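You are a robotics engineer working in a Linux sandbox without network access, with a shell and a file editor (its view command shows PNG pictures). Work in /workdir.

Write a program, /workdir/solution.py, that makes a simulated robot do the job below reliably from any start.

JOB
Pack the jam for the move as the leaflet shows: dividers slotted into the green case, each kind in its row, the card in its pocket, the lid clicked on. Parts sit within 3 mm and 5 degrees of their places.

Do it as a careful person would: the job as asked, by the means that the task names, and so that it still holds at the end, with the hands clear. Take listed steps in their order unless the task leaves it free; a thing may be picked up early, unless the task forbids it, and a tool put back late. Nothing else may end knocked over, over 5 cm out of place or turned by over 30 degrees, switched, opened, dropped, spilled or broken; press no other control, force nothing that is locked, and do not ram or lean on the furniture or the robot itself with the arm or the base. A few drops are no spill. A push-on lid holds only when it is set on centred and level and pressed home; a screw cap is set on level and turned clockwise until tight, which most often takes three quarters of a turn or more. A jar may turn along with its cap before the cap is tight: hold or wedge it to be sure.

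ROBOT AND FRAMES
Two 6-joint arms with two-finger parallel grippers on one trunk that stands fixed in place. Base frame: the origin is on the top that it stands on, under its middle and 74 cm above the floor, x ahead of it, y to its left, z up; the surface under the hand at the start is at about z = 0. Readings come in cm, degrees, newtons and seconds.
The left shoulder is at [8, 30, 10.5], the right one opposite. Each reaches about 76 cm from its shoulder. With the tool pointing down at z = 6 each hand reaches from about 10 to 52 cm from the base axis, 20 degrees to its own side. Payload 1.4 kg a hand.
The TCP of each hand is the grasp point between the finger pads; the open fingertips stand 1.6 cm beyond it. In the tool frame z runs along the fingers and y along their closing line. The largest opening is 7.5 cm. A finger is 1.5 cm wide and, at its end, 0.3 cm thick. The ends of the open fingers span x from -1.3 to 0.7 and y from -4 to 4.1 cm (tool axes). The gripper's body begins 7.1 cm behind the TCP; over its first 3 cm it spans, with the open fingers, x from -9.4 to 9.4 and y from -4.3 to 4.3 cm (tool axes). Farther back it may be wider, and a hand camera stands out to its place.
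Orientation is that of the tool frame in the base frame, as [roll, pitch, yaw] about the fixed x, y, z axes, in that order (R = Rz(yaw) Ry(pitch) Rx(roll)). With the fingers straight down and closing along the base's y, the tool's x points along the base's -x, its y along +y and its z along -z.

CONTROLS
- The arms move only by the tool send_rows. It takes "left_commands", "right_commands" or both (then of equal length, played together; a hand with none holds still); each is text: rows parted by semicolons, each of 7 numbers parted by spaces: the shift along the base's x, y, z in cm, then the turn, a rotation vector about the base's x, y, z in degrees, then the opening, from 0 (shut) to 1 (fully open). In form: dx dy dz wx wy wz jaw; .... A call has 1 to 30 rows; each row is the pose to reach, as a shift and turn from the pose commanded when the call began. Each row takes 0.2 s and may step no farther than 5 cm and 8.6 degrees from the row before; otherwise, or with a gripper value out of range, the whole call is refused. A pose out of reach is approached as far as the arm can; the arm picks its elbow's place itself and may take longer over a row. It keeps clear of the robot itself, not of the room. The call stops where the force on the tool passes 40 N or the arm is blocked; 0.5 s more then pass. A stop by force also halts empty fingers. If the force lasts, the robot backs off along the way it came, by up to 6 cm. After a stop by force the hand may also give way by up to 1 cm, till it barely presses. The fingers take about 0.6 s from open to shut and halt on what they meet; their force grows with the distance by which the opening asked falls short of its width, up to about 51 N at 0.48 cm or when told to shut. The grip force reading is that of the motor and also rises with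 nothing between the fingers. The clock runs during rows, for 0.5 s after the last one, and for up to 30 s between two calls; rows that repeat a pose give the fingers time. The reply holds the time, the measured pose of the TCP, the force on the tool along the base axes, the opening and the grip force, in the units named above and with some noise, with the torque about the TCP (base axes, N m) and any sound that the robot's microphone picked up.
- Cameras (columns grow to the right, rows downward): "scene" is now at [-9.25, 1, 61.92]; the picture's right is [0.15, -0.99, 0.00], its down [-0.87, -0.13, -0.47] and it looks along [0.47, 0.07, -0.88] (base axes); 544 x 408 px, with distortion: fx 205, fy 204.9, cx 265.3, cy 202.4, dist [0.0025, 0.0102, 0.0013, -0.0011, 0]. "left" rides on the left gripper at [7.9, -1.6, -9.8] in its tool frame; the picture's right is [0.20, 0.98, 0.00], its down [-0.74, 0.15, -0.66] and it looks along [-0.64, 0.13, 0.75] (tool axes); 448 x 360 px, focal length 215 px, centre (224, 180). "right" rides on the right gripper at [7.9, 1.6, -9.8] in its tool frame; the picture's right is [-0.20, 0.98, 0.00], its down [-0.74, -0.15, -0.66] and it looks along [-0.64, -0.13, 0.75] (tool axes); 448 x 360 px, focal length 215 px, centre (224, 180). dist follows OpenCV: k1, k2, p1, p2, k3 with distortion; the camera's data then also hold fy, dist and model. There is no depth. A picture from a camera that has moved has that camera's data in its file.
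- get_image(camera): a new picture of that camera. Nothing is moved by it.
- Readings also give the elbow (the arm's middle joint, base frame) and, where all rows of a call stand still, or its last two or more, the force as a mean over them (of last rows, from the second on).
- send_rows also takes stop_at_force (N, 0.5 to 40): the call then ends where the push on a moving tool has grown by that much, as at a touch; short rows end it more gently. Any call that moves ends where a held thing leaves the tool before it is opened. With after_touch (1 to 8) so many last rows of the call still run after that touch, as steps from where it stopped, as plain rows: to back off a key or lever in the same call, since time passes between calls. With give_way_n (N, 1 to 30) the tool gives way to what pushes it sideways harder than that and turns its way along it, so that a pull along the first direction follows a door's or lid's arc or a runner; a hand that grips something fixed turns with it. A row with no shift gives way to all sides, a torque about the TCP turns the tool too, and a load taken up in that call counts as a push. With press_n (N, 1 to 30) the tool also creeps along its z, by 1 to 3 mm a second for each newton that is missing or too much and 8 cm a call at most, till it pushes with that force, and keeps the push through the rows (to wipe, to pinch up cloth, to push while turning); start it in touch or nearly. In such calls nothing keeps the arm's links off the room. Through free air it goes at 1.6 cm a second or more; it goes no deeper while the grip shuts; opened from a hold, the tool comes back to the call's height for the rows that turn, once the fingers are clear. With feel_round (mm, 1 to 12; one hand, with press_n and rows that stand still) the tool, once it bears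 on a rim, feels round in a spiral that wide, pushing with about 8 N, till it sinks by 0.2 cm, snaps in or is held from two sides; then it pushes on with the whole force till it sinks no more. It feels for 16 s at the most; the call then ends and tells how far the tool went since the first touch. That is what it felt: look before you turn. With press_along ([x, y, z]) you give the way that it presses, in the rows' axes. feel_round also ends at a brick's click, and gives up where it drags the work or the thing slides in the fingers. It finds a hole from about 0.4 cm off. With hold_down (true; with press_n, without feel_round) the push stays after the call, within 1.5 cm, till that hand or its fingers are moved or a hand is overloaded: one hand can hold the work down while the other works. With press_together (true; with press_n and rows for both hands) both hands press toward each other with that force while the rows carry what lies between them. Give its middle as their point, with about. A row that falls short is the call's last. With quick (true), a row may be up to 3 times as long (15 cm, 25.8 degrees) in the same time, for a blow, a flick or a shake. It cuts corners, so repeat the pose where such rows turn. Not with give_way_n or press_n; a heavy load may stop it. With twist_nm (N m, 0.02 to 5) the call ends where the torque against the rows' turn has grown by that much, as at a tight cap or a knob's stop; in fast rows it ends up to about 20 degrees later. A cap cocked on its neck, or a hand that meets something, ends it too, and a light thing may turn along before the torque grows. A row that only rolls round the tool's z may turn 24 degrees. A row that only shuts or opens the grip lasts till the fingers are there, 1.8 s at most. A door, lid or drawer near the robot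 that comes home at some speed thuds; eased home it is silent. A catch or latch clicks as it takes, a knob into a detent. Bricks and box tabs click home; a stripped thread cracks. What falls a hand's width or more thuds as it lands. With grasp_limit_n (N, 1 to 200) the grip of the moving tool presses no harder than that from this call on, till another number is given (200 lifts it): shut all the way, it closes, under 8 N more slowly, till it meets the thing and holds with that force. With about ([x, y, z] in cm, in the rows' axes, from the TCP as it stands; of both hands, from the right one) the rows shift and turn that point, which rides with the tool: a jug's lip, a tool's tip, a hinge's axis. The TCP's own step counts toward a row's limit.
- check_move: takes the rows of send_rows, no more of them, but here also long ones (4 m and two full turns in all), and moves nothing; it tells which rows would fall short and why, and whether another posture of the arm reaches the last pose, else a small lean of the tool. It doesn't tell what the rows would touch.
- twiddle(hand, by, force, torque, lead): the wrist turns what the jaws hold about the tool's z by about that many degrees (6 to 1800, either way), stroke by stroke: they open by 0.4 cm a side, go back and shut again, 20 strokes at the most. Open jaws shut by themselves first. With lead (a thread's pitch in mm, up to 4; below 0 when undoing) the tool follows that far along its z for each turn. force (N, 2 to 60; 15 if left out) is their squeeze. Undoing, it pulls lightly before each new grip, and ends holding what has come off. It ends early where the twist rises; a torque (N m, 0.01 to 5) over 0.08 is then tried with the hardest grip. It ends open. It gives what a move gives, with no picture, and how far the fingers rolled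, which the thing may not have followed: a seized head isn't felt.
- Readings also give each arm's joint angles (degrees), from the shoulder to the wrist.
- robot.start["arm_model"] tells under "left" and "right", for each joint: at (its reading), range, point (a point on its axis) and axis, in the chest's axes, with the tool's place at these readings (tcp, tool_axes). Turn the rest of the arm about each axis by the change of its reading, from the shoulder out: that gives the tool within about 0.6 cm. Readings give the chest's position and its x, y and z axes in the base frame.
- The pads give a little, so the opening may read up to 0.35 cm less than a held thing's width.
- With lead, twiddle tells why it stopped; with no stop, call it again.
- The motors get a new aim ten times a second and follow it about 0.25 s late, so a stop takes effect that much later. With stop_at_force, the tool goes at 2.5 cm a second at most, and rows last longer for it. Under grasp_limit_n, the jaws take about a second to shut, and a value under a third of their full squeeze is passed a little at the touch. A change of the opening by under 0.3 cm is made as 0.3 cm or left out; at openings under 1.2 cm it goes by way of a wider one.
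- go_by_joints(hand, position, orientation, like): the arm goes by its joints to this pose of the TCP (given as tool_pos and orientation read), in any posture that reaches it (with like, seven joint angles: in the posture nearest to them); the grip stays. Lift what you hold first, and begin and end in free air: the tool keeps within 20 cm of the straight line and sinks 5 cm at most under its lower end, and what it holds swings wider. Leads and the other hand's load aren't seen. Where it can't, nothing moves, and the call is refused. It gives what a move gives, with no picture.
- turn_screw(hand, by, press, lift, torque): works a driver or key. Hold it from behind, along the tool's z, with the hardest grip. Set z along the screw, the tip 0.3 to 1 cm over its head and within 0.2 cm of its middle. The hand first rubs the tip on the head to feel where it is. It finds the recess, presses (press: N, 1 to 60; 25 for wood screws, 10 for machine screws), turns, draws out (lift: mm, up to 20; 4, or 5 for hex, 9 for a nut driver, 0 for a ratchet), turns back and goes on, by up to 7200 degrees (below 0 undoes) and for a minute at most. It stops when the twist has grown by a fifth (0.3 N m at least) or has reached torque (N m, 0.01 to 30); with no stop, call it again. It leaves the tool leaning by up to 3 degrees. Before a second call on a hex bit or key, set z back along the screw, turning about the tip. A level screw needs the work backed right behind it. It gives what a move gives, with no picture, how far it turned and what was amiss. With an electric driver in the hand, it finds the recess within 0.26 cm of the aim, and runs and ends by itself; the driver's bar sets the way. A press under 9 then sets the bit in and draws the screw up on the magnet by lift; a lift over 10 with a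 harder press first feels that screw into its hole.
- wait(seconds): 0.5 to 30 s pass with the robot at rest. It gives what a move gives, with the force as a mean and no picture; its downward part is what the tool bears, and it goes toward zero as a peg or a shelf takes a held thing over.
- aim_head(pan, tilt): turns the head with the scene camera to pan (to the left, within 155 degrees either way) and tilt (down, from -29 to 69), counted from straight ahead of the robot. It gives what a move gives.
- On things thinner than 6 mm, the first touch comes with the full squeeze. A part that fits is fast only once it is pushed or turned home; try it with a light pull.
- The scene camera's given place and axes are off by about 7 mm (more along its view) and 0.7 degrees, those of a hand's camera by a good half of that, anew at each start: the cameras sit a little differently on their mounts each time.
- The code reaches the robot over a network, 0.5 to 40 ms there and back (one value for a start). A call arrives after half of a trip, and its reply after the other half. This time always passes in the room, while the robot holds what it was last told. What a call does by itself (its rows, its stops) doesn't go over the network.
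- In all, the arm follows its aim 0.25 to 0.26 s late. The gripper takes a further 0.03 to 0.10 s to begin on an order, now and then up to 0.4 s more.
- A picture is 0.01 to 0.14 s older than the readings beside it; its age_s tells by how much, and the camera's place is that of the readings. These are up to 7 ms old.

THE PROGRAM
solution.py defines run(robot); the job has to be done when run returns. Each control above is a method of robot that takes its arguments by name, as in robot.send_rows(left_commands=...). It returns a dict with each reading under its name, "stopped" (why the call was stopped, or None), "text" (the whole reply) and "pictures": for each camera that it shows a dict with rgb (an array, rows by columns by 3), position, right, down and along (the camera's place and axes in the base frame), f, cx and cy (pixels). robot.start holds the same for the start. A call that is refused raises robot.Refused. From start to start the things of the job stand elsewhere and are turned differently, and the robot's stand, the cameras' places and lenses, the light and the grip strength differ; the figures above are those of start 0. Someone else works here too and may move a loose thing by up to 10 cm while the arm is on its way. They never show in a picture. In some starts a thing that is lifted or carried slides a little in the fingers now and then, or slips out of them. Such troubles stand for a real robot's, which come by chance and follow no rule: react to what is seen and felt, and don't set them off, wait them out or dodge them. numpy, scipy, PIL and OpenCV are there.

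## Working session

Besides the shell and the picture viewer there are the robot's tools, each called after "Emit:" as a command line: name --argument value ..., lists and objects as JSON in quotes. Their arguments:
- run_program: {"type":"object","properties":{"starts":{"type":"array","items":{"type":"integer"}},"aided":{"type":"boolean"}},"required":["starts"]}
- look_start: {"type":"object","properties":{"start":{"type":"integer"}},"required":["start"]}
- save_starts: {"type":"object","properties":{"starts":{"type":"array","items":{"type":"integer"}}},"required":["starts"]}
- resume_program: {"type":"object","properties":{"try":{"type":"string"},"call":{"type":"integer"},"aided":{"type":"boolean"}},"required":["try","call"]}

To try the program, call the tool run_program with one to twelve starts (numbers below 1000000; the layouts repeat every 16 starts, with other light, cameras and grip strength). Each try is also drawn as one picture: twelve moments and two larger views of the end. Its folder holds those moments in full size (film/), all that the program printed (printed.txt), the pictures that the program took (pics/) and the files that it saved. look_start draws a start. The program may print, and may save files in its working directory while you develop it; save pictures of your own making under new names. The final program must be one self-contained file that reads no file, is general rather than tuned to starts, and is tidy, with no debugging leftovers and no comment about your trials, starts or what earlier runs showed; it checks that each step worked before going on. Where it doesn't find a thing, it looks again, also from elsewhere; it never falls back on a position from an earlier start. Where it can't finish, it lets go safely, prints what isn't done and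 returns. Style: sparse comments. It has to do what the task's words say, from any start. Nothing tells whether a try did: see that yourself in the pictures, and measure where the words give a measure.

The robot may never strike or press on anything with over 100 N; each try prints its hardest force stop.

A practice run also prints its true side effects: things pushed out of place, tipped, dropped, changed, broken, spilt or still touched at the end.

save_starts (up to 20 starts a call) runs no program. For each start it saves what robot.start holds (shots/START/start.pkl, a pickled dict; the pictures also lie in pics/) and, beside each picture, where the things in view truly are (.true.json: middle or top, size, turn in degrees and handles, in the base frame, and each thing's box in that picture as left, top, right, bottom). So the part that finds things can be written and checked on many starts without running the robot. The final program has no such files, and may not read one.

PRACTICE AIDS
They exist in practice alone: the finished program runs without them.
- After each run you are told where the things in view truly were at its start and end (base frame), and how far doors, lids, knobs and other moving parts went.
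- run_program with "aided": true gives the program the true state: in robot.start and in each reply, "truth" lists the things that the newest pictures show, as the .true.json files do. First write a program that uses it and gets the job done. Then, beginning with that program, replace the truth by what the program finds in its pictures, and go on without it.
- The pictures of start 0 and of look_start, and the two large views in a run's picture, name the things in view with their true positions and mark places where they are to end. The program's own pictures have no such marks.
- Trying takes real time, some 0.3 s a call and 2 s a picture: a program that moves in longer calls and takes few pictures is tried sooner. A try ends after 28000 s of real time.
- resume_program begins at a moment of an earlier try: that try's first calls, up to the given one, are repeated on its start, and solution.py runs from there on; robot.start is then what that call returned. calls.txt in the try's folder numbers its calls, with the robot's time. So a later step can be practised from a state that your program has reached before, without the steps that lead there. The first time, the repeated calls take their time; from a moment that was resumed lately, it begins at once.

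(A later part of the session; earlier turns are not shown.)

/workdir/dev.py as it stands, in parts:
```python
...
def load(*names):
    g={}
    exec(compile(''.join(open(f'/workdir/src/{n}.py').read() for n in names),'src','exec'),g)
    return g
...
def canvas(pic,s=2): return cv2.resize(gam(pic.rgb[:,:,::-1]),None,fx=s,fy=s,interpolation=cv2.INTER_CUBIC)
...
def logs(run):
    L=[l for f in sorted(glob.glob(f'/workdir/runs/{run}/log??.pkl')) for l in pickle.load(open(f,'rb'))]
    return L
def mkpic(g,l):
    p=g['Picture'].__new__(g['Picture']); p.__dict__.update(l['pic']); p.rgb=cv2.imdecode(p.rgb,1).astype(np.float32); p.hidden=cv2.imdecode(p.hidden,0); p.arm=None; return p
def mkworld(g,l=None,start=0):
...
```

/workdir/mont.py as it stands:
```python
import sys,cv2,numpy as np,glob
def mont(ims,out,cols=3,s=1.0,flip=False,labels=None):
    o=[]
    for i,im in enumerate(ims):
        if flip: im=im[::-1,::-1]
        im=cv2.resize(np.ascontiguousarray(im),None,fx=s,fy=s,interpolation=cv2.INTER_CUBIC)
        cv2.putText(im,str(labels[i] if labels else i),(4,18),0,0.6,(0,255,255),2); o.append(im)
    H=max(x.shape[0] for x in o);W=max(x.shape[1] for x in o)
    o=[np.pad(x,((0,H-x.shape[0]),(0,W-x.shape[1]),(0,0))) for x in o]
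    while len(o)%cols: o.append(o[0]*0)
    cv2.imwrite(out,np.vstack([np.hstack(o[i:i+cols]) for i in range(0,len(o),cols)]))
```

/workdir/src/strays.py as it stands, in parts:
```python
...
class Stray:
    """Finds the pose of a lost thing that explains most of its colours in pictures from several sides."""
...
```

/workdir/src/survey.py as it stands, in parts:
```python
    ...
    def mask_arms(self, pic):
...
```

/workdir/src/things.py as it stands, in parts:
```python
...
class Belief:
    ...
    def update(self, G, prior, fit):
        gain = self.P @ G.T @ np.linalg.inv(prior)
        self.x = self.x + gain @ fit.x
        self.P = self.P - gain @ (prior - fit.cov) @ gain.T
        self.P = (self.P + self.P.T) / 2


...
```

Emit:
run_program --starts '[47,48,49,50,51,52,53,54,55]' --aided true

```text
start 47: the program ran to its end; ended at 1062 s after 688 calls; force stops 0; side effects: none; picture: runs/033_start47/film.png
truly, at the start (base frame, cm): jam case middle [36.0, 2.5, 2.6], turned -105.0 degrees; white divider middle [37.6, -13.8, 3.0], turned 173.0 degrees; blue divider middle [36.9, -19.8, 3.0], turned 173.0 degrees; white divider middle [37.3, -16.8, 3.0], turned 173.0 degrees; blue divider middle [36.5, -22.7, 3.0], turned 173.0 degrees; fragile card middle [36.2, -25.7, 4.2], turned 173.0 degrees; cherry jam jar middle [24.2, 42.5, 3.4], turned 117.0 degrees; cherry jam jar middle [17.5, 2.9, 3.4], turned 113.0 degrees; cherry jam jar middle [37.2, 39.7, 3.4], turned -3.0 degrees; peach jam jar middle [42.6, 19.8, 3.4], turned 165.0 degrees; peach jam jar middle [42.1, 28.3, 3.4], turned 162.0 degrees; peach jam jar middle [38.9, 48.5, 3.4], turned 147.0 degrees; fig jam jar middle [14.4, 17.0, 3.4], turned 89.0 degrees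; fig jam jar middle [20.3, 31.6, 3.4], turned 20.0 degrees; fig jam jar middle [29.0, 23.9, 3.4], turned -33.0 degrees; clear lid middle [43.0, -42.2, 2.8], turned -66.0 degrees
truly, at the end (base frame, cm): jam case middle [36.0, 2.5, 2.6], turned -105.0 degrees; white divider middle [39.5, 1.5, 2.6], turned -105.0 degrees; blue divider middle [35.8, -0.5, 2.6], turned 164.0 degrees; white divider middle [33.8, 3.1, 2.6], turned -105.0 degrees; blue divider middle [37.4, 5.2, 2.6], turned -15.0 degrees; fragile card middle [26.8, 5.1, 3.8], turned -105.0 degrees; cherry jam jar middle [43.9, 6.6, 3.8], turned 56.0 degrees; cherry jam jar middle [40.7, -5.0, 3.8], turned 67.0 degrees; cherry jam jar middle [42.2, 0.8, 3.8], turned -62.0 degrees; peach jam jar middle [35.1, -3.5, 3.8], turned 119.0 degrees; peach jam jar middle [38.2, 8.0, 3.8], turned 116.0 degrees; peach jam jar middle [36.5, 2.4, 3.8], turned 71.0 degrees; fig jam jar middle [32.4, 9.7, 3.8], turned 58.0 degrees; fig jam jar middle [29.4, -1.8, 3.8], turned -70.0 degrees; fig jam jar middle [30.9, 4.0, 3.8], turned -64.0 degrees; clear lid middle [36.6, 2.3, 7.2], turned 75.0 degrees
FINAL  w11 b2 w7 b6 f19 cj13 cj13 cj8 pj15 pj10 pj10 fj13 fj5 fj13 c5
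 0 drops 1 troubles
END t=1062/1300

start 48: the program ran to its end; ended at 891 s after 634 calls; force stops 0; side effects: none; picture: runs/033_start48/film.png
truly, at the start (base frame, cm): jam case middle [27.1, 15.1, 2.6], turned -90.0 degrees; white divider middle [36.7, -4.5, 3.0], turned 155.0 degrees; blue divider middle [34.2, -9.9, 3.0], turned 155.0 degrees; white divider middle [35.4, -7.2, 3.0], turned 155.0 degrees; blue divider middle [32.9, -12.7, 3.0], turned 155.0 degrees; fragile card middle [31.6, -15.4, 4.2], turned 155.0 degrees; cherry jam jar middle [24.1, 32.4, 3.4], turned -98.0 degrees; cherry jam jar middle [43.3, 37.4, 3.4], turned 53.0 degrees; peach jam jar middle [34.2, 34.0, 3.4], turned -115.0 degrees; peach jam jar middle [14.2, 47.1, 3.4], turned -55.0 degrees; peach jam jar middle [34.7, 46.8, 3.4], turned -75.0 degrees; fig jam jar middle [0.3, 18.0, 3.4], turned -115.0 degrees; fig jam jar middle [25.7, 54.9, 3.4], turned 25.0 degrees; fig jam jar middle [10.9, 9.5, 3.4], turned -38.0 degrees; clear lid middle [27.7, -33.6, 2.8], turned -169.0 degrees; slotted block middle [34.2, -9.9, 1.1], turned -115.0 degrees
truly, at the end (base frame, cm): jam case middle [27.1, 15.1, 2.6], turned -90.0 degrees; white divider middle [30.6, 15.1, 2.6], turned 90.0 degrees; blue divider middle [27.6, 12.1, 2.6], turned -180.0 degrees; white divider middle [24.7, 15.1, 2.6], turned 90.0 degrees; blue divider middle [27.6, 18.0, 2.6], turned -180.0 degrees; fragile card middle [17.3, 15.0, 3.8], turned -90.0 degrees; cherry jam jar middle [33.6, 9.2, 3.8], turned -174.0 degrees; cherry jam jar middle [33.6, 15.1, 3.8], turned 94.0 degrees; cherry jam jar middle [33.5, 20.9, 3.8], turned -7.0 degrees; peach jam jar middle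 [27.6, 15.1, 3.8], turned -160.0 degrees; peach jam jar middle [27.7, 21.0, 3.8], turned 169.0 degrees; peach jam jar middle [27.6, 9.2, 3.8], turned -150.0 degrees; fig jam jar middle [21.6, 20.9, 3.8], turned -72.0 degrees; fig jam jar middle [21.7, 15.0, 3.8], turned 3.0 degrees; fig jam jar middle [21.7, 9.1, 3.8], turned -9.0 degrees; clear lid middle [27.7, 15.1, 7.2], turned -90.0 degrees
FINAL  w5 b11 w5 b11 f14 cj0 cj0 cj14 pj10 pj0 pj10 fj22 fj14 fj14 c0
 1 drops 1 troubles
END t=890/1119

start 49: the program ran to its end; ended at 903 s after 634 calls; force stops 0; side effects: none; picture: runs/033_start49/film.png
truly, at the start (base frame, cm): jam case middle [35.5, -16.2, 2.6], turned -90.0 degrees; white divider middle [28.3, -30.8, 3.0], turned -178.0 degrees; blue divider middle [28.5, -36.8, 3.0], turned -178.0 degrees; white divider middle [28.4, -33.8, 3.0], turned -178.0 degrees; blue divider middle [28.6, -39.8, 3.0], turned -178.0 degrees; fragile card middle [28.7, -42.8, 4.2], turned -178.0 degrees; cherry jam jar middle [38.1, -0.1, 3.4], turned -13.0 degrees; cherry jam jar middle [18.0, -21.1, 3.4], turned 46.0 degrees; cherry jam jar middle [29.0, 7.3, 3.4], turned 109.0 degrees; peach jam jar middle [43.3, 15.8, 3.4], turned -120.0 degrees; peach jam jar middle [21.5, 30.2, 3.4], turned -65.0 degrees; peach jam jar middle [8.3, 12.3, 3.4], turned -13.0 degrees; fig jam jar middle [46.0, 5.5, 3.4], turned -18.0 degrees; fig jam jar middle [58.1, 12.4, 3.4], turned 179.0 degrees; fig jam jar middle [20.6, -13.1, 3.4], turned -95.0 degrees; clear lid middle [37.4, -62.9, 2.8], turned 140.0 degrees
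truly, at the end (base frame, cm): jam case middle [35.5, -16.2, 2.6], turned -90.0 degrees; white divider middle [39.1, -16.2, 2.6], turned -90.0 degrees; blue divider middle [36.1, -19.1, 2.6], turned 180.0 degrees; white divider middle [33.2, -16.2, 2.6], turned -90.0 degrees; blue divider middle [36.2, -13.3, 2.6], turned -180.0 degrees; fragile card middle [25.9, -16.3, 3.8], turned -90.0 degrees; cherry jam jar middle [42.0, -10.4, 3.8], turned -14.0 degrees; cherry jam jar middle [42.0, -22.1, 3.8], turned 99.0 degrees; cherry jam jar middle [42.1, -16.2, 3.8], turned 79.0 degrees; peach jam jar middle [36.2, -10.3, 3.8], turned -135.0 degrees; peach jam jar middle [36.1, -22.0, 3.8], turned 159.0 degrees; peach jam jar middle [36.0, -16.3, 3.8], turned -14.0 degrees; fig jam jar middle [30.1, -10.4, 3.8], turned -34.0 degrees; fig jam jar middle [30.2, -22.1, 3.8], turned 103.0 degrees; fig jam jar middle [30.2, -16.1, 3.8], turned -80.0 degrees; clear lid middle [36.1, -16.2, 7.2], turned -90.0 degrees
FINAL  w5 b5 w5 b11 f14 cj10 cj0 cj10 pj10 pj10 pj14 fj14 fj0 fj10 c0
 0 drops 1 troubles
END t=903/1149

start 50: the program ran to its end; ended at 1102 s after 763 calls; force stops 0; side effects: none; picture: runs/033_start50/film.png
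truly, at the start (base frame, cm): jam case middle [37.5, -16.7, 2.6], turned 13.0 degrees; white divider middle [34.5, -33.7, 3.0], turned -166.0 degrees; blue divider middle [36.0, -39.5, 3.0], turned -166.0 degrees; white divider middle [35.3, -36.6, 3.0], turned -166.0 degrees; blue divider middle [36.8, -42.4, 3.0], turned -166.0 degrees; fragile card middle [37.5, -45.3, 4.2], turned -166.0 degrees; cherry jam jar middle [21.6, 24.3, 3.4], turned 51.0 degrees; cherry jam jar middle [18.8, -10.5, 3.4], turned -86.0 degrees; cherry jam jar middle [35.5, 7.9, 3.4], turned -13.0 degrees; peach jam jar middle [8.7, 5.9, 3.4], turned 17.0 degrees; peach jam jar middle [59.4, 9.5, 3.4], turned -24.0 degrees; peach jam jar middle [18.1, 0.9, 3.4], turned -10.0 degrees; fig jam jar middle [37.1, -0.2, 3.4], turned -88.0 degrees; fig jam jar middle [30.7, 31.1, 3.4], turned 121.0 degrees; fig jam jar middle [38.9, 17.2, 3.4], turned 42.0 degrees; clear lid middle [33.6, -62.6, 2.8], turned 9.0 degrees
truly, at the end (base frame, cm): jam case middle [37.6, -16.7, 2.6], turned 13.0 degrees; white divider middle [36.8, -13.3, 2.6], turned -167.0 degrees; blue divider middle [40.3, -15.5, 2.6], turned -77.0 degrees; white divider middle [38.1, -19.0, 2.6], turned -167.0 degrees; blue divider middle [34.6, -16.8, 2.6], turned -77.0 degrees; fragile card middle [39.9, -26.0, 3.8], turned -167.0 degrees; cherry jam jar middle [41.8, -9.0, 3.8], turned 4.0 degrees; cherry jam jar middle [30.3, -11.8, 3.8], turned 171.0 degrees; cherry jam jar middle [36.0, -10.4, 3.8], turned -15.0 degrees; peach jam jar middle [37.3, -16.1, 3.8], turned -14.0 degrees; peach jam jar middle [43.1, -14.7, 3.8], turned -100.0 degrees; peach jam jar middle [31.7, -17.5, 3.8], turned -26.0 degrees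; fig jam jar middle [38.7, -21.8, 3.8], turned -120.0 degrees; fig jam jar middle [33.0, -23.2, 3.8], turned -30.0 degrees; fig jam jar middle [44.4, -20.7, 3.8], turned -4.0 degrees; clear lid middle [37.5, -16.1, 7.2], turned 13.0 degrees
FINAL  w6 b6 w3 b2 f19 cj10 cj14 cj14 pj17 pj14 pj6 fj11 fj4 fj22 c4
 1 drops 2 troubles
END t=1102/1306

start 51: the program ran to its end; ended at 848 s after 632 calls; force stops 0; side effects: none; picture: runs/033_start51/film.png
truly, at the start (base frame, cm): jam case middle [35.4, -3.4, 2.6], turned 89.0 degrees; white divider middle [39.4, -20.6, 3.0], turned 176.0 degrees; blue divider middle [39.1, -26.6, 3.0], turned 176.0 degrees; white divider middle [39.2, -23.6, 3.0], turned 176.0 degrees; blue divider middle [38.9, -29.6, 3.0], turned 176.0 degrees; fragile card middle [38.7, -32.6, 4.2], turned 176.0 degrees; cherry jam jar middle [25.6, 34.2, 3.4], turned 83.0 degrees; cherry jam jar middle [33.6, 11.9, 3.4], turned 15.0 degrees; cherry jam jar middle [38.1, 36.8, 3.4], turned -149.0 degrees; peach jam jar middle [28.5, 24.7, 3.4], turned 140.0 degrees; peach jam jar middle [54.7, 18.9, 3.4], turned -16.0 degrees; peach jam jar middle [51.0, 36.2, 3.4], turned -102.0 degrees; fig jam jar middle [43.4, 12.2, 3.4], turned 139.0 degrees; fig jam jar middle [17.4, -18.1, 3.4], turned 58.0 degrees; fig jam jar middle [5.8, 8.4, 3.4], turned 96.0 degrees; clear lid middle [34.4, -52.2, 2.8], turned 47.0 degrees
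truly, at the end (base frame, cm): jam case middle [35.4, -3.4, 2.6], turned 89.0 degrees; white divider middle [31.8, -3.3, 2.6], turned -91.0 degrees; blue divider middle [34.8, -0.4, 2.6], turned 179.0 degrees; white divider middle [37.7, -3.4, 2.6], turned -91.0 degrees; blue divider middle [34.7, -6.4, 2.6], turned 179.0 degrees; fragile card middle [45.0, -3.6, 3.8], turned -90.0 degrees; cherry jam jar middle [28.8, -9.2, 3.8], turned 20.0 degrees; cherry jam jar middle [28.9, -3.2, 3.8], turned 12.0 degrees; cherry jam jar middle [28.9, 2.7, 3.8], turned 164.0 degrees; peach jam jar middle [34.8, 2.4, 3.8], turned 108.0 degrees; peach jam jar middle [34.8, -9.3, 3.8], turned -34.0 degrees; peach jam jar middle [34.7, -3.4, 3.8], turned -149.0 degrees; fig jam jar middle [40.7, 2.5, 3.8], turned 122.0 degrees; fig jam jar middle [40.6, -9.4, 3.8], turned 85.0 degrees; fig jam jar middle [40.5, -3.3, 3.8], turned 168.0 degrees; clear lid middle [34.8, -3.4, 7.2], turned 90.0 degrees
FINAL  w6 b7 w6 b8 f10 cj1 cj9 cj14 pj15 pj10 pj10 fj14 fj1 fj28 c1
 0 drops 1 troubles
END t=848/1062

start 52: the program ran to its end; ended at 776 s after 587 calls; force stops 0; side effects: none; picture: runs/033_start52/film.png
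truly, at the start (base frame, cm): jam case middle [36.6, -21.4, 2.6], turned -82.0 degrees; white divider middle [27.6, -35.6, 3.0], turned -178.0 degrees; blue divider middle [27.8, -41.6, 3.0], turned -178.0 degrees; white divider middle [27.7, -38.6, 3.0], turned -178.0 degrees; blue divider middle [27.9, -44.6, 3.0], turned -178.0 degrees; cherry jam jar middle [16.0, 2.6, 3.4], turned 96.0 degrees; cherry jam jar middle [24.9, -2.3, 3.4], turned -9.0 degrees; cherry jam jar middle [46.3, -5.6, 3.4], turned -121.0 degrees; peach jam jar middle [9.3, 11.7, 3.4], turned 85.0 degrees; peach jam jar middle [18.5, -17.7, 3.4], turned 131.0 degrees; peach jam jar middle [35.2, -4.4, 3.4], turned 62.0 degrees; fig jam jar middle [41.2, 10.9, 3.4], turned -87.0 degrees; fig jam jar middle [54.5, 15.2, 3.4], turned -18.0 degrees; fig jam jar middle [28.1, 5.3, 3.4], turned 110.0 degrees; clear lid middle [31.8, -65.1, 2.8], turned -72.0 degrees; slotted block middle [27.8, -41.6, 1.1], turned -88.0 degrees
truly, at the end (base frame, cm): jam case middle [36.6, -21.4, 2.6], turned -82.0 degrees; white divider middle [40.1, -20.9, 2.6], turned -82.0 degrees; blue divider middle [37.5, -24.3, 2.6], turned -172.0 degrees; white divider middle [34.2, -21.7, 2.6], turned -82.0 degrees; blue divider middle [36.8, -18.4, 2.6], turned -172.0 degrees; fragile card middle [27.1, -22.8, 3.8], turned -82.0 degrees; cherry jam jar middle [42.9, -20.5, 3.8], turned 43.0 degrees; cherry jam jar middle [42.1, -14.8, 3.8], turned -17.0 degrees; cherry jam jar middle [43.8, -26.4, 3.8], turned -144.0 degrees; peach jam jar middle [37.9, -27.1, 3.8], turned 33.0 degrees; peach jam jar middle [36.3, -15.6, 3.8], turned 153.0 degrees; peach jam jar middle [37.1, -21.4, 3.8], turned 38.0 degrees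; fig jam jar middle [30.5, -16.3, 3.8], turned -94.0 degrees; fig jam jar middle [32.1, -27.8, 3.8], turned -148.0 degrees; fig jam jar middle [31.2, -22.1, 3.8], turned 71.0 degrees; clear lid middle [37.2, -21.3, 7.2], turned 98.0 degrees
FINAL  w2 b12 w8 b2 f12 cj14 cj19 cj8 pj13 pj15 pj13 fj3 fj19 fj16 c2
 0 drops 0 troubles
END t=776/997

start 53: the program ran to its end; ended at 819 s after 607 calls; force stops 0; side effects: none; picture: runs/033_start53/film.png
truly, at the start (base frame, cm): jam case middle [24.5, -16.1, 2.6], turned -72.0 degrees; white divider middle [31.9, -34.1, 3.0], turned 170.0 degrees; blue divider middle [30.9, -40.0, 3.0], turned 170.0 degrees; white divider middle [31.4, -37.0, 3.0], turned 170.0 degrees; blue divider middle [30.4, -42.9, 3.0], turned 170.0 degrees; cherry jam jar middle [38.6, 30.6, 3.4], turned 168.0 degrees; cherry jam jar middle [35.4, 9.0, 3.4], turned 51.0 degrees; cherry jam jar middle [48.1, 17.7, 3.4], turned -122.0 degrees; peach jam jar middle [9.0, 11.8, 3.4], turned 18.0 degrees; peach jam jar middle [32.9, 1.1, 3.4], turned -75.0 degrees; peach jam jar middle [34.3, 21.9, 3.4], turned 45.0 degrees; fig jam jar middle [44.4, -1.5, 3.4], turned 108.0 degrees; fig jam jar middle [44.7, -24.3, 3.4], turned 134.0 degrees; fig jam jar middle [44.8, -11.4, 3.4], turned 54.0 degrees; clear lid middle [34.8, -63.2, 2.8], turned 178.0 degrees; slotted block middle [30.9, -40.0, 1.1], turned -100.0 degrees
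truly, at the end (base frame, cm): jam case middle [19.1, -10.3, 2.6], turned -70.0 degrees; white divider middle [22.5, -9.1, 2.6], turned -70.0 degrees; blue divider middle [20.7, -12.8, 2.6], turned -160.0 degrees; white divider middle [17.0, -11.1, 2.6], turned -70.0 degrees; blue divider middle [18.7, -7.3, 2.6], turned -161.0 degrees; fragile card middle [10.1, -13.5, 3.8], turned -71.0 degrees; cherry jam jar middle [23.4, -2.5, 3.8], turned 131.0 degrees; cherry jam jar middle [27.2, -13.7, 3.8], turned 42.0 degrees; cherry jam jar middle [25.3, -8.0, 3.8], turned -175.0 degrees; peach jam jar middle [21.6, -15.6, 3.8], turned 11.0 degrees; peach jam jar middle [19.7, -10.0, 3.8], turned -53.0 degrees; peach jam jar middle [17.7, -4.4, 3.8], turned -8.0 degrees; fig jam jar middle [16.0, -17.7, 3.8], turned 115.0 degrees; fig jam jar middle [14.1, -12.0, 3.8], turned -175.0 degrees; fig jam jar middle [12.2, -6.6, 3.8], turned 90.0 degrees; clear lid middle [19.7, -10.1, 7.2], turned -70.0 degrees
FINAL  w7 b7 w11 b5 f16 cj21 cj8 cj12 pj9 pj10 pj16 fj14 fj11 fj10 c4
 0 drops 1 troubles
END t=819/1017

start 54: the program ran to its end; ended at 792 s after 611 calls; force stops 0; side effects: none; picture: runs/033_start54/film.png
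truly, at the start (base frame, cm): jam case middle [21.6, 2.7, 2.6], turned -1.0 degrees; white divider middle [31.2, -12.9, 3.0], turned 158.0 degrees; blue divider middle [28.9, -18.4, 3.0], turned 158.0 degrees; white divider middle [30.0, -15.6, 3.0], turned 158.0 degrees; blue divider middle [27.7, -21.2, 3.0], turned 158.0 degrees; fragile card middle [26.6, -24.0, 4.2], turned 158.0 degrees; cherry jam jar middle [53.7, 48.6, 3.4], turned 113.0 degrees; cherry jam jar middle [30.9, 23.9, 3.4], turned 53.0 degrees; cherry jam jar middle [37.6, -2.5, 3.4], turned 7.0 degrees; peach jam jar middle [16.1, 47.3, 3.4], turned 14.0 degrees; peach jam jar middle [35.8, 11.4, 3.4], turned -11.0 degrees; peach jam jar middle [24.5, 47.5, 3.4], turned -55.0 degrees; fig jam jar middle [45.8, 14.1, 3.4], turned -169.0 degrees; fig jam jar middle [16.1, 23.0, 3.4], turned -130.0 degrees; fig jam jar middle [42.3, 34.7, 3.4], turned 3.0 degrees; clear lid middle [39.6, -44.9, 2.8], turned 150.0 degrees
truly, at the end (base frame, cm): jam case middle [21.6, 2.7, 2.6], turned -1.0 degrees; white divider middle [21.6, 6.2, 2.6], turned 179.0 degrees; blue divider middle [24.5, 3.2, 2.6], turned -91.0 degrees; white divider middle [21.6, 0.3, 2.6], turned 179.0 degrees; blue divider middle [18.6, 3.3, 2.6], turned -91.0 degrees; fragile card middle [21.5, -7.0, 3.8], turned 179.0 degrees; cherry jam jar middle [15.7, 9.4, 3.8], turned 39.0 degrees; cherry jam jar middle [21.6, 9.2, 3.8], turned 10.0 degrees; cherry jam jar middle [27.5, 9.1, 3.8], turned 8.0 degrees; peach jam jar middle [15.6, 3.4, 3.8], turned -105.0 degrees; peach jam jar middle [27.5, 3.3, 3.8], turned -24.0 degrees; peach jam jar middle [21.6, 3.3, 3.8], turned -143.0 degrees; fig jam jar middle [27.4,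 -2.6, 3.8], turned 162.0 degrees; fig jam jar middle [15.6, -2.5, 3.8], turned -174.0 degrees; fig jam jar middle [21.5, -2.6, 3.8], turned -71.0 degrees; clear lid middle [21.6, 3.3, 7.2], turned 179.0 degrees
FINAL  w8 b8 w6 b8 f7 cj15 cj11 cj11 pj11 pj10 pj1 fj10 fj1 fj1 c1
 0 drops 0 troubles
END t=792/1005

start 55: the program ran to its end; ended at 990 s after 727 calls; force stops 0; side effects: none; picture: runs/033_start55/film.png
truly, at the start (base frame, cm): jam case middle [31.5, -19.3, 2.6], turned -88.0 degrees; white divider middle [33.2, -32.8, 3.0], turned -175.0 degrees; blue divider middle [33.7, -38.7, 3.0], turned -175.0 degrees; white divider middle [33.4, -35.7, 3.0], turned -175.0 degrees; blue divider middle [33.9, -41.7, 3.0], turned -175.0 degrees; fragile card middle [34.2, -44.7, 4.2], turned -175.0 degrees; cherry jam jar middle [39.0, 10.3, 3.4], turned 112.0 degrees; cherry jam jar middle [12.0, -8.1, 3.4], turned 155.0 degrees; cherry jam jar middle [62.6, 11.9, 3.4], turned 97.0 degrees; peach jam jar middle [30.0, 15.2, 3.4], turned 51.0 degrees; peach jam jar middle [14.9, 11.1, 3.4], turned 98.0 degrees; peach jam jar middle [52.2, 20.7, 3.4], turned -149.0 degrees; fig jam jar middle [23.4, 4.2, 3.4], turned -37.0 degrees; fig jam jar middle [43.2, -0.1, 3.4], turned -113.0 degrees; fig jam jar middle [39.5, 22.6, 3.4], turned -47.0 degrees; clear lid middle [15.6, -56.3, 2.8], turned -5.0 degrees
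truly, at the end (base frame, cm): jam case middle [31.5, -19.3, 2.6], turned -88.0 degrees; white divider middle [35.0, -19.2, 2.6], turned -88.0 degrees; blue divider middle [32.2, -22.3, 2.6], turned -178.0 degrees; white divider middle [29.1, -19.3, 2.6], turned -88.0 degrees; blue divider middle [32.0, -16.3, 2.6], turned -179.0 degrees; fragile card middle [21.9, -19.6, 3.8], turned -89.0 degrees; cherry jam jar middle [37.8, -13.3, 3.8], turned 114.0 degrees; cherry jam jar middle [37.9, -19.1, 3.8], turned 97.0 degrees; cherry jam jar middle [38.0, -24.9, 3.8], turned 10.0 degrees; peach jam jar middle [31.9, -13.4, 3.8], turned 38.0 degrees; peach jam jar middle [31.9, -19.2, 3.8], turned 40.0 degrees; peach jam jar middle [32.2, -25.2, 3.8], turned 81.0 degrees; fig jam jar middle [26.2, -19.4, 3.8], turned -65.0 degrees; fig jam jar middle [25.9, -13.5, 3.8], turned -112.0 degrees; fig jam jar middle [26.2, -25.3, 3.8], turned -136.0 degrees; clear lid middle [32.1, -19.3, 7.2], turned 92.0 degrees
FINAL  w5 b7 w10 b3 f10 cj12 cj10 cj21 pj2 pj21 pj11 fj9 fj13 fj22 c2
 1 drops 1 troubles
END t=990/1175
```

```bash
cd /workdir; for s in 47 48 49 50 51 53 55; do echo "== $s"; grep -E "^(TROUBLE|DROP|LOCATED|RESCUE|DRAG|RELAY|HANDOVER|SLID|STOP|GIVE)" runs/033_start$s/debug.txt | cut -c1-150; done; cat t48.py | head -40
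```

```text
== 47
LOCATED 115 lid False | true [ 43.  -42.2   0. ] tilt 0/0
SLID 575 fig jar [ 0.16 -0.01  0.25 -0.01  0.35  0.  ]
TROUBLE 608 the lid is not found
LOCATED 644 lid (array([ 43.3, -42.8,   2.6]), array([0., 0., 1.]), 'table') | true [-0.31  0.56  0.21] tilt 0/0
RESCUE 0.9 right 0 [0.  0.  4.5] tilt 170
== 48
STOP 404 stopped in row 7 (left hand): the held thing left the tool; the comman
DROP 405 left fig jar [32.31 42.97  0.  ] pad [32.34 42.93 16.55]
TROUBLE 405 the fig jar slipped out of the fingers
LOCATED 433 fig jar (array([35.4, 52.4,  2.4]), array([0., 1., 0.]), 'table') | true [-0.33  0.47  0.05] tilt 90/90
RESCUE 4.2 left 2 [0. 0. 3.] tilt 150
HANDOVER 446 0 [-66. -21. 144. -34.   2.  63.] t=783
== 49
RELAY 1.3 left peach jar [18.  3.  0.] (np.int64(2), np.int64(4))
TROUBLE 530 the fig jar cannot be set down as it is held
== 50
SLID 178 card [-0.8   0.    0.72  0.01 -8.33  0.03]
TROUBLE 178 the card cannot be set down as it is held
HANDOVER 187 2 [ 49. -36. 138.  -8.   5.  15.] t=346
HANDOVER 205 0 [ -41.  -26.  133.    3.    3. -103.] t=408
STOP 251 stopped in row 7 (right hand): the held thing left the tool; the comma
DROP 252 right cherry jar [ 19.88 -10.45   0.  ] pad [ 19.83 -10.45  14.33]
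TROUBLE 252 the cherry jar slipped out of the fingers
LOCATED 280 cherry jar (array([ 18.3, -22.3,   2.4]), array([0., 1., 0.]), 'table') | true [-1.   -0.12  0.05] tilt 90/90
RESCUE 4.5 left 2 [0. 0. 3.] tilt 155
HANDOVER 297 0 [-61. -38. 141.  -6.   2.  35.] t=617
RELAY 4.0 left peach jar [18. -6.  0.] (np.int64(23), np.int64(10))
RELAY 1.4 left fig jar [18.  3.  0.] (np.int64(0), np.int64(4))
== 51
TROUBLE 520 the left arm has no free way
== 53
TROUBLE 505 the fig jar is not where it was
LOCATED 525 fig jar (array([46. , -0.5,  3.4]), array([0., 0., 1.]), None) | true [-1.57 -1.01  0.  ] tilt 0/0
== 55
RELAY 5.5 left cherry jar [15. -9.  0.] (np.int64(21), np.int64(11))
RELAY 1.5 left peach jar [15. -6.  0.] (np.int64(23), np.int64(6))
STOP 475 stopped in row 6 (right hand): the held thing left the tool; the comma
DROP 476 right peach jar [15.   -5.41  0.  ] pad [15.01 -5.49 13.55]
TROUBLE 476 the peach jar slipped out of the fingers
LOCATED 495 peach jar (array([15. , -5.1,  3.4]), array([0., 0., 1.]), None) | true [0.2  0.26 0.  ] tilt 0/0
RELAY 1.3 left fig jar [18.  3.  0.] (np.int64(23), np.int64(4))
# review pictures: measured jar offsets against the truth (case frame from all of its parts)
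from dev import *
g=load('kin','vis','things','arm','world','survey','strays','job','dbg'); globals().update(g); sys.stdout=sys.__stdout__
import re
def true_case(L):
    tr=[t for t in L[-1]['truth']+L[-2]['truth']+L[-3]['truth']]; c=[t for t in tr if t['name']=='jam case'][0]; C=truth_pose(c)
    P,Q,Y=[[0,-.6]],[c['centre'][:2]],[0.]
    seen=set()
    for t in tr:
        k=(t['name'],tuple(t['centre']))
        if k in seen: continue
        seen.add(k); p=apply(inv(C),t['centre'])
        if 'divider' in t['name']: Y.append(wrap(t['yaw']-c['yaw'],90))
        if t['name']=='clear lid': P.append([0,0]); Q.append(t['centre'][:2]); Y.append(wrap(t['yaw']-c['yaw'],90))
        if t['name']=='white divider': P.append([0,np.sign(p[1])*2.95]); Q.append(t['centre'][:2])
        if t['name']=='blue divider': P.append([np.sign(p[0])*2.95,0]); Q.append(t['centre'][:2])
    yaw=c['yaw']+np.clip(np.mean(Y),-.45,.45); R=spin(2,yaw)[:2,:2]
    return flat(*(np.array(Q)-np.array(P)@R.T).mean(0),yaw)
if __name__=='__main__':
  E=[];M=[];TT=[]
  for run in sys.argv[1:]:
    L=logs(run); C=true_case(L)
    ns=sorted({int(m) for m in re.findall(r'REVIEW (\d+)',open(f'runs/{run}/debug.txt').read())})
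    offs=np.full((len(ns),9,2),np.nan); true=np.zeros((9,2))
    rows=re.findall(r'REVIEW (\d+) \w+ jar \[([^\]]*)\] (\S+)',open(f'runs/{run}/debug.txt').read())
    l=[l for l in L if l['n']==ns[0]][0]; tr=[t for l2 in L if l2['n'] in ns for t in l2['truth'] if 'jar' in t['name']]
    pts=apply(inv(C),np.array([t['centre'] for t in tr]))[:,:2]
    cells=np.array([(x,y) for y in (CELL,0,-CELL) for x in (-CELL,0,CELL)])
    true=np.array([pts[norm(pts-c).argmin()]-c for c in cells])
    for i,(n,o,s) in enumerate(rows):
        if float(s)>.6: offs[ns.index(int(n)),i%9]=np.array(o.split(),float)[:2]
    e=offs-true; m=np.nanmedian(offs,0)-true
    print(run,'true max %.2f'%norm(true).max(),'est max %.2f'%norm(m+true).max(),'median err: mean',m.mean(0),'rms %.3f'%np.sqrt((m**2).mean()),'per view rms',np.sqrt(np.nanmean(e**2,(1,2))))
    E.append(e); M.append(m); TT.append(true)
  print(np.sqrt(np.nanmean(np.array([e for e in E if len(e)==len(E[0])])**2,(0,2,3))), np.sqrt((np.array(M)**2).mean()), np.sqrt((np.array(TT)**2).mean()), np.sort(norm(np.array(TT)).ravel())[-10:])
  print(np.array(M).mean(0).T)
```

View /workdir/runs/033_start51/film.png

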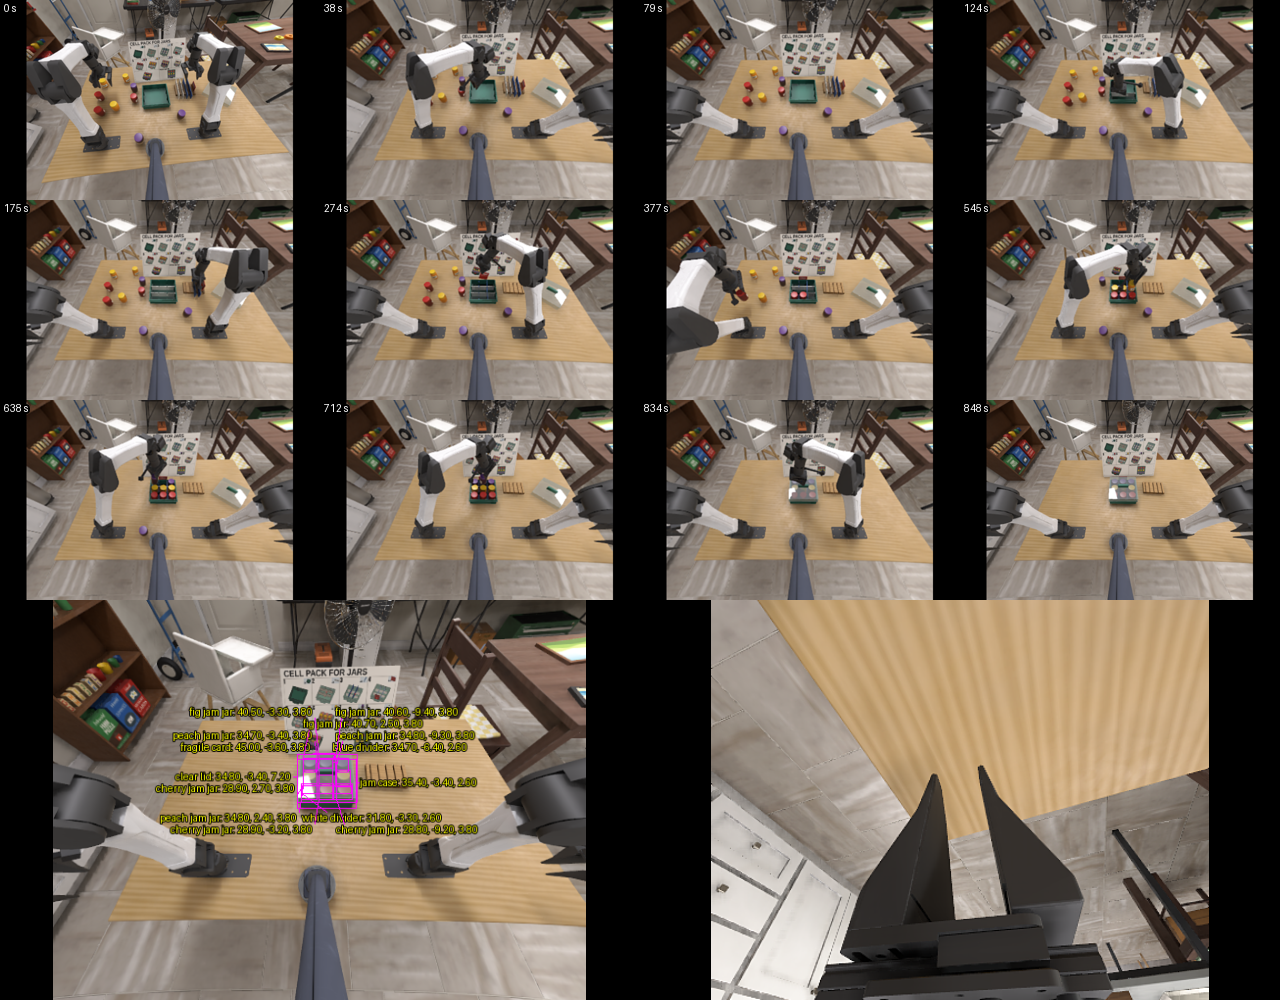

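```bash
cd /workdir; grep -E "STRAY|SEEK|LOCATED|SURVEY" runs/033_start47/debug.txt | cut -c1-150; echo; grep -n -B12 -A8 "^TROUBLE" runs/033_start51/debug.txt | cut -c1-150 | grep -v "see \|refit" ; echo;  grep -n -B22 -A14 "^TROUBLE" runs/033_start49/debug.txt | cut -c1-170 | grep -v "see "
```

```text
 SEEK case 0.00 True [36.03  2.09 74.17]
 SEEK rack 0.00 True [ 37.63 -20.39  -7.19]
 SEEK lid 0.00 False [0. 0. 0.]
 SURVEY [ 41. -48.  -8. -27.] [-60.5  64.5]  0.9/1 -- 1.0/0 1.4/ 1.4/ 0.9/ 1.1/ 1.5/ 1.0/ 0.7/ 0.9/ 0.6/
 SEEK lid 0.00 False [0. 0. 0.]
 SURVEY [ 41. -48.  -8. -27.] [-60.5  64.5]  0.9/1 -- 1.0/0 1.4/ 1.4/ 0.9/ 1.1/ 1.5/ 1.0/ 0.7/ 0.9/ 0.6/
 SEEK lid 0.00 False [0. 0. 0.]
 SURVEY [ 41. -48.  -8. -27.] [-60.5  64.5]  0.9/1 -- 1.0/0 1.4/ 1.4/ 0.9/ 1.1/ 1.5/ 1.0/ 0.7/ 0.9/ 0.6/
 SEEK lid 0.00 False [0. 0. 0.]
 SURVEY [ 41. -48.  -8. -27.] [-60.5  64.5]  0.9/1 -- 1.0/0 1.4/ 1.4/ 0.9/ 1.1/ 1.5/ 1.0/ 0.7/ 0.9/ 0.6/
 STRAY 93 lid 0.11 [ 43.2  -42.93   2.57] [ 0. -0.  1.] spot [ 44.5 -44. ] t=242
 STRAY 104 lid -0.10 [ 35.23 -32.43   9.95] [-0.22  0.67  0.71] spot [ 48.5 -51. ] t=310
 STRAY 115 lid 0.21 [ 43.21 -43.     2.8 ] [0. 0. 1.] spot [ 40.5 -37. ] t=383
LOCATED 115 lid False | true [ 43.  -42.2   0. ] tilt 0/0
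 SEEK lid 0.00 False [0. 0. 0.]
 SURVEY [ 41. -48.  -8. -27.] [-60.5  64.5]  0.7/1 -- 0.6/1 0.8/ 0.7/ 0.6/ 0.8/ 0.7/ 0.6/ 0.8/ 0.6/ 0.7/
 SEEK lid 0.00 False [0. 0. 0.]
 SURVEY [ 41. -48.  -8. -27.] [-60.5  64.5]  0.7/1 -- 0.6/1 0.8/ 0.7/ 0.6/ 0.8/ 0.7/ 0.6/ 0.8/ 0.6/ 0.7/
 SEEK lid 0.00 False [0. 0. 0.]
 SURVEY [ 41. -48.  -8. -27.] [-60.5  64.5]  0.7/1 -- 0.6/1 0.8/ 0.7/ 0.6/ 0.8/ 0.7/ 0.6/ 0.8/ 0.6/ 0.7/
 STRAY 644 lid 0.27 [ 43.31 -42.76   2.59] [0. 0. 1.] spot [ 44.5 -44. ] t=1213
LOCATED 644 lid (array([ 43.3, -42.8,   2.6]), array([0., 0., 1.]), 'table') | true [-0.31  0.56  0.21] tilt 0/0

466- MISFIT held fig jar [-0.01  0.03 -0.   -0.   -0.    0.  ] 0.94  | true [ 5.99 -5.8   3.8 ] err [ 0.11  0.09 -0.  ] yaw 0.0 tilt 0.0/0.2
470- MISFIT fig jar [-0.    0.   -0.    0.01 -0.01  0.  ] 0.93  | true [ 5.99 -5.8   3.8 ] err [0.09 0.1  0.  ] yaw 0.0 tilt 0.0/0.0
474- DONE fig jar [-0.    0.   -0.    0.01 -0.01  0.  ] 0.98  | true [ 5.99 -5.8   3.8 ] err [0.09 0.1  0.  ] yaw 0.0 tilt 0.0/0.0
475- CKPT 519
476-PLAN 2.0 left fig jar (np.int64(16), np.int64(8)) t=660/846
477:TROUBLE 520 the left arm has no free way
478- CKPT 520
479- SURVEY [  9. -43. -41. -47.] [-72.  53.]  1.4/2 1.6/2 1.4/2 1.2/ 1.4/ 1.3/ 1.6/ 1.3/ 1.5/ 1.2/ 1.5/ 1.8/
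480- CKPT 529
481-PLAN 2.0 left fig jar (np.int64(16), np.int64(8)) t=675/860
484-  settle 0.09 lift 0.44 [0. 0. 0.]

462-  514 refit fig jar [ 0.09 -0.07 -0.   -0.    0.   -0.  ] 0.80/61 z 0.40 | true [-5.8 -6.   3.8] err [ 0.1 -0.1  0. ] yaw 0.0 tilt 0.0/0.0
463-  514 refit fig jar [ 0.09 -0.07 -0.   -0.    0.   -0.  ] 0.80/61 z 0.40 | true [-5.8 -6.   3.8] err [ 0.1 -0.1  0. ] yaw 0.0 tilt 0.0/0.0
464- MISFIT held fig jar [ 0.08 -0.07 -0.   -0.    0.01 -0.  ] 0.84  | true [-5.8 -6.   3.8] err [-0.05 -0.05  0.04] yaw 0.0 tilt 0.0/0.4
466-  516 refit fig jar [ 0.05 -0.05 -0.   -0.    0.   -0.  ] 0.79/75 z 0.40 | true [-5.8 -6.   3.8] err [ 0.1 -0.1  0. ] yaw 0.0 tilt 0.0/0.0
467-  516 refit fig jar [ 0.05 -0.05 -0.   -0.    0.   -0.  ] 0.79/75 z 0.40 | true [-5.8 -6.   3.8] err [ 0.1 -0.1  0. ] yaw 0.0 tilt 0.0/0.0
468- MISFIT fig jar [ 0.05 -0.05 -0.   -0.    0.   -0.  ] 0.79  | true [-5.8 -6.   3.8] err [ 0.1 -0.1  0. ] yaw 0.0 tilt 0.0/0.0
470-  518 refit fig jar [ 0.04 -0.05 -0.   -0.01  0.   -0.  ] 0.94/98 z 0.40 | true [-5.8 -6.   3.8] err [ 0.1 -0.1  0. ] yaw 0.0 tilt 0.0/0.0
471-  518 refit fig jar [ 0.04 -0.05 -0.   -0.01  0.   -0.  ] 0.94/98 z 0.40 | true [-5.8 -6.   3.8] err [ 0.1 -0.1  0. ] yaw 0.0 tilt 0.0/0.0
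472- DONE fig jar [ 0.04 -0.05 -0.   -0.01  0.   -0.  ] 0.94  | true [-5.8 -6.   3.8] err [ 0.1 -0.1  0. ] yaw 0.0 tilt 0.0/0.0
473- CKPT 518
474-PLAN 4.1 left fig jar (np.int64(22), np.int64(10)) t=702/898
477-  settle 0.16 lift 0.42 [0. 0. 0.]
479-  settle 0.14 lift -0.05 [ 0.01 -0.11  0.02]
480- GRASP 528 4.34
481-  530 refit fig jar [-0.09  0.01 -0.03  0.04 -0.28  0.  ] 0.90/76 z 7.75 | true [-28.8  21.9  11.3] err [ 0.09 -0.11  0.15] yaw 0.0 tilt 1.0/0.6
482- PUT 530 width 4.34
483:TROUBLE 530 the fig jar cannot be set down as it is held
484- CKPT 530
485- SURVEY [ 42. -16. -10. -77.] [-81.  44.]  1.6/0 1.4/0 1.7/0 1.7/ 1.7/ 1.6/ 1.7/ 1.7/ 1.7/ 1.7/ 1.5/ 1.1/
486- CKPT 538
487- PUT 538 width 4.34
488-  settle 0.57 lift 0.60 [-0.14  0.1  -0.3 ]
489- CKPT 547
490-PLAN 0.8 right fig jar (np.int64(5), np.int64(5)) t=756/966
493-  settle 0.14 lift -0.89 [0. 0. 0.]
495-  settle 0.10 lift -0.88 [0. 0. 0.]
496- GRASP 558 4.39
497-  560 refit fig jar [ 0.01 -0.01  0.16  0.01 -0.11  0.  ] 0.84/69 z 8.10 | true [-13.8 -16.8  11.6] err [ 0.04 -0.09  0.1 ] yaw 0.0 tilt 0.0/0.2
```

```bash
cd /workdir; grep -h -E "STRAY [0-9]+ lid" runs/02[4-9]*/debug.txt runs/03*/debug.txt -H | cut -c6-110; cat > t57.py <<'EOF'
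from dev import *
g=load('kin','vis','things','arm','world','survey','strays','job','dbg'); globals().update(g); sys.stdout=sys.__stdout__
L=logs('033_start47')
V=[l for l in L if 84<=l['n']<=93 and l['tag']!='scene']
w=mkworld(g,V[-1]); pics=[mkpic(g,l) for l in V]
for p in pics: p.arm=w.arms[1]; w.mask_arms(p)
s=Stray(w,w.lid,np.array([44.5,-44]),pics)
ims=[]
for p,maps in s.views:
    m=maps[2][...,0]; H=p.size[1]
    ims.append((canvas(p,.7),cv2.resize(np.dstack([np.clip(-m[H:],0,1),np.clip(m[:H],0,1),np.clip(m[H:],0,1)])*255,None,fx=.7,fy=.7).astype(np.uint8)))
mont([a for a,b in ims]+[b for a,b in ims],'v/a.png',len(ims),1)
EOF
python t57.py
```

```text
024_start0/debug.txt: STRAY 1298 lid 0.49 [ 39.03 -23.43   4.12] [ 0.   -0.05  1.  ] spot [ 38.52 -15.57]
024_start1/debug.txt: STRAY 1861 lid 0.68 [ 31.92 -58.49   3.38] [-0.05  0.06  1.  ] spot [ 33.78 -52.99]
024_start3/debug.txt: STRAY 1213 lid 0.56 [ 38.77 -35.51   4.15] [-0.09  0.05  1.  ] spot [ 38.84 -26.21]
024_start3/debug.txt: STRAY 1225 lid 0.65 [ 38.72 -35.56   4.18] [-0.08  0.02  1.  ] spot [ 38.77 -35.51]
024_start4/debug.txt: STRAY 1153 lid 0.64 [ 41.79 -44.01   4.13] [-0.1 -0.   1. ] spot [ 40.5  -42.31] t=
024_start5/debug.txt: STRAY 1244 lid 0.71 [ 36.96 -62.26   3.28] [0. 0. 1.] spot [ 37.68 -62.55] t=2444
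024_start9/debug.txt: STRAY 895 lid 0.76 [ 41.04 -21.53   3.51] [0.02 0.   1.  ] spot [ 37.39 -22.43] t=1
026_start12/debug.txt: STRAY 610 lid -0.17 [ 39.16 -23.17   2.58] [0. 0. 1.] spot [ 37.8  -19.12] t=857
026_start12/debug.txt: STRAY 621 lid 0.32 [ 38.97 -23.09   2.8 ] [0. 0. 1.] spot [ 40.5 -24. ] t=913
026_start15/debug.txt: STRAY 728 lid 0.53 [ 38.98 -36.2    4.04] [-0.09  0.04  0.99] spot [ 39.94 -31.07]
026_start17/debug.txt: STRAY 671 lid 0.89 [ 36.27 -63.14   2.8 ] [0. 0. 1.] spot [ 35.19 -63.4 ] t=940
027_start24/debug.txt: STRAY 116 lid 0.90 [ 31.68 -52.29   2.8 ] [0. 0. 1.] spot [ 37.61 -52.11] t=229
030_start26/debug.txt: STRAY 570 lid 0.83 [ 45.05 -41.82   2.8 ] [0. 0. 1.] spot [ 45.3  -41.95] t=1108
032_start42/debug.txt: STRAY 745 lid 0.49 [ 44.83 -41.97   2.8 ] [0. 0. 1.] spot [ 45.39 -41.83] t=1210
032_start44/debug.txt: STRAY 808 lid 0.86 [ 38.79 -39.02   2.8 ] [0. 0. 1.] spot [ 38.77 -31.07] t=1351
032_start44/debug.txt: STRAY 819 lid 0.89 [ 38.73 -39.     2.8 ] [0. 0. 1.] spot [ 38.79 -39.02] t=1414
032_start45/debug.txt: STRAY 713 lid 0.87 [ 39.88 -35.9    3.88] [0.12 0.02 0.99] spot [ 39.98 -26.87] t=
032_start45/debug.txt: STRAY 724 lid 0.90 [ 39.86 -35.94   3.86] [-0.12 -0.01  0.99] spot [ 39.88 -35.9 ]
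032_start46/debug.txt: STRAY 690 lid 0.82 [ 29.6  -33.28   2.8 ] [0. 0. 1.] spot [ 30.09 -32.36] t=1045
033_start47/debug.txt: STRAY 93 lid 0.11 [ 43.2  -42.93   2.57] [ 0. -0.  1.] spot [ 44.5 -44. ] t=242
033_start47/debug.txt: STRAY 104 lid -0.10 [ 35.23 -32.43   9.95] [-0.22  0.67  0.71] spot [ 48.5 -51. ] 
033_start47/debug.txt: STRAY 115 lid 0.21 [ 43.21 -43.     2.8 ] [0. 0. 1.] spot [ 40.5 -37. ] t=383
033_start47/debug.txt: STRAY 644 lid 0.27 [ 43.31 -42.76   2.59] [0. 0. 1.] spot [ 44.5 -44. ] t=1213
```

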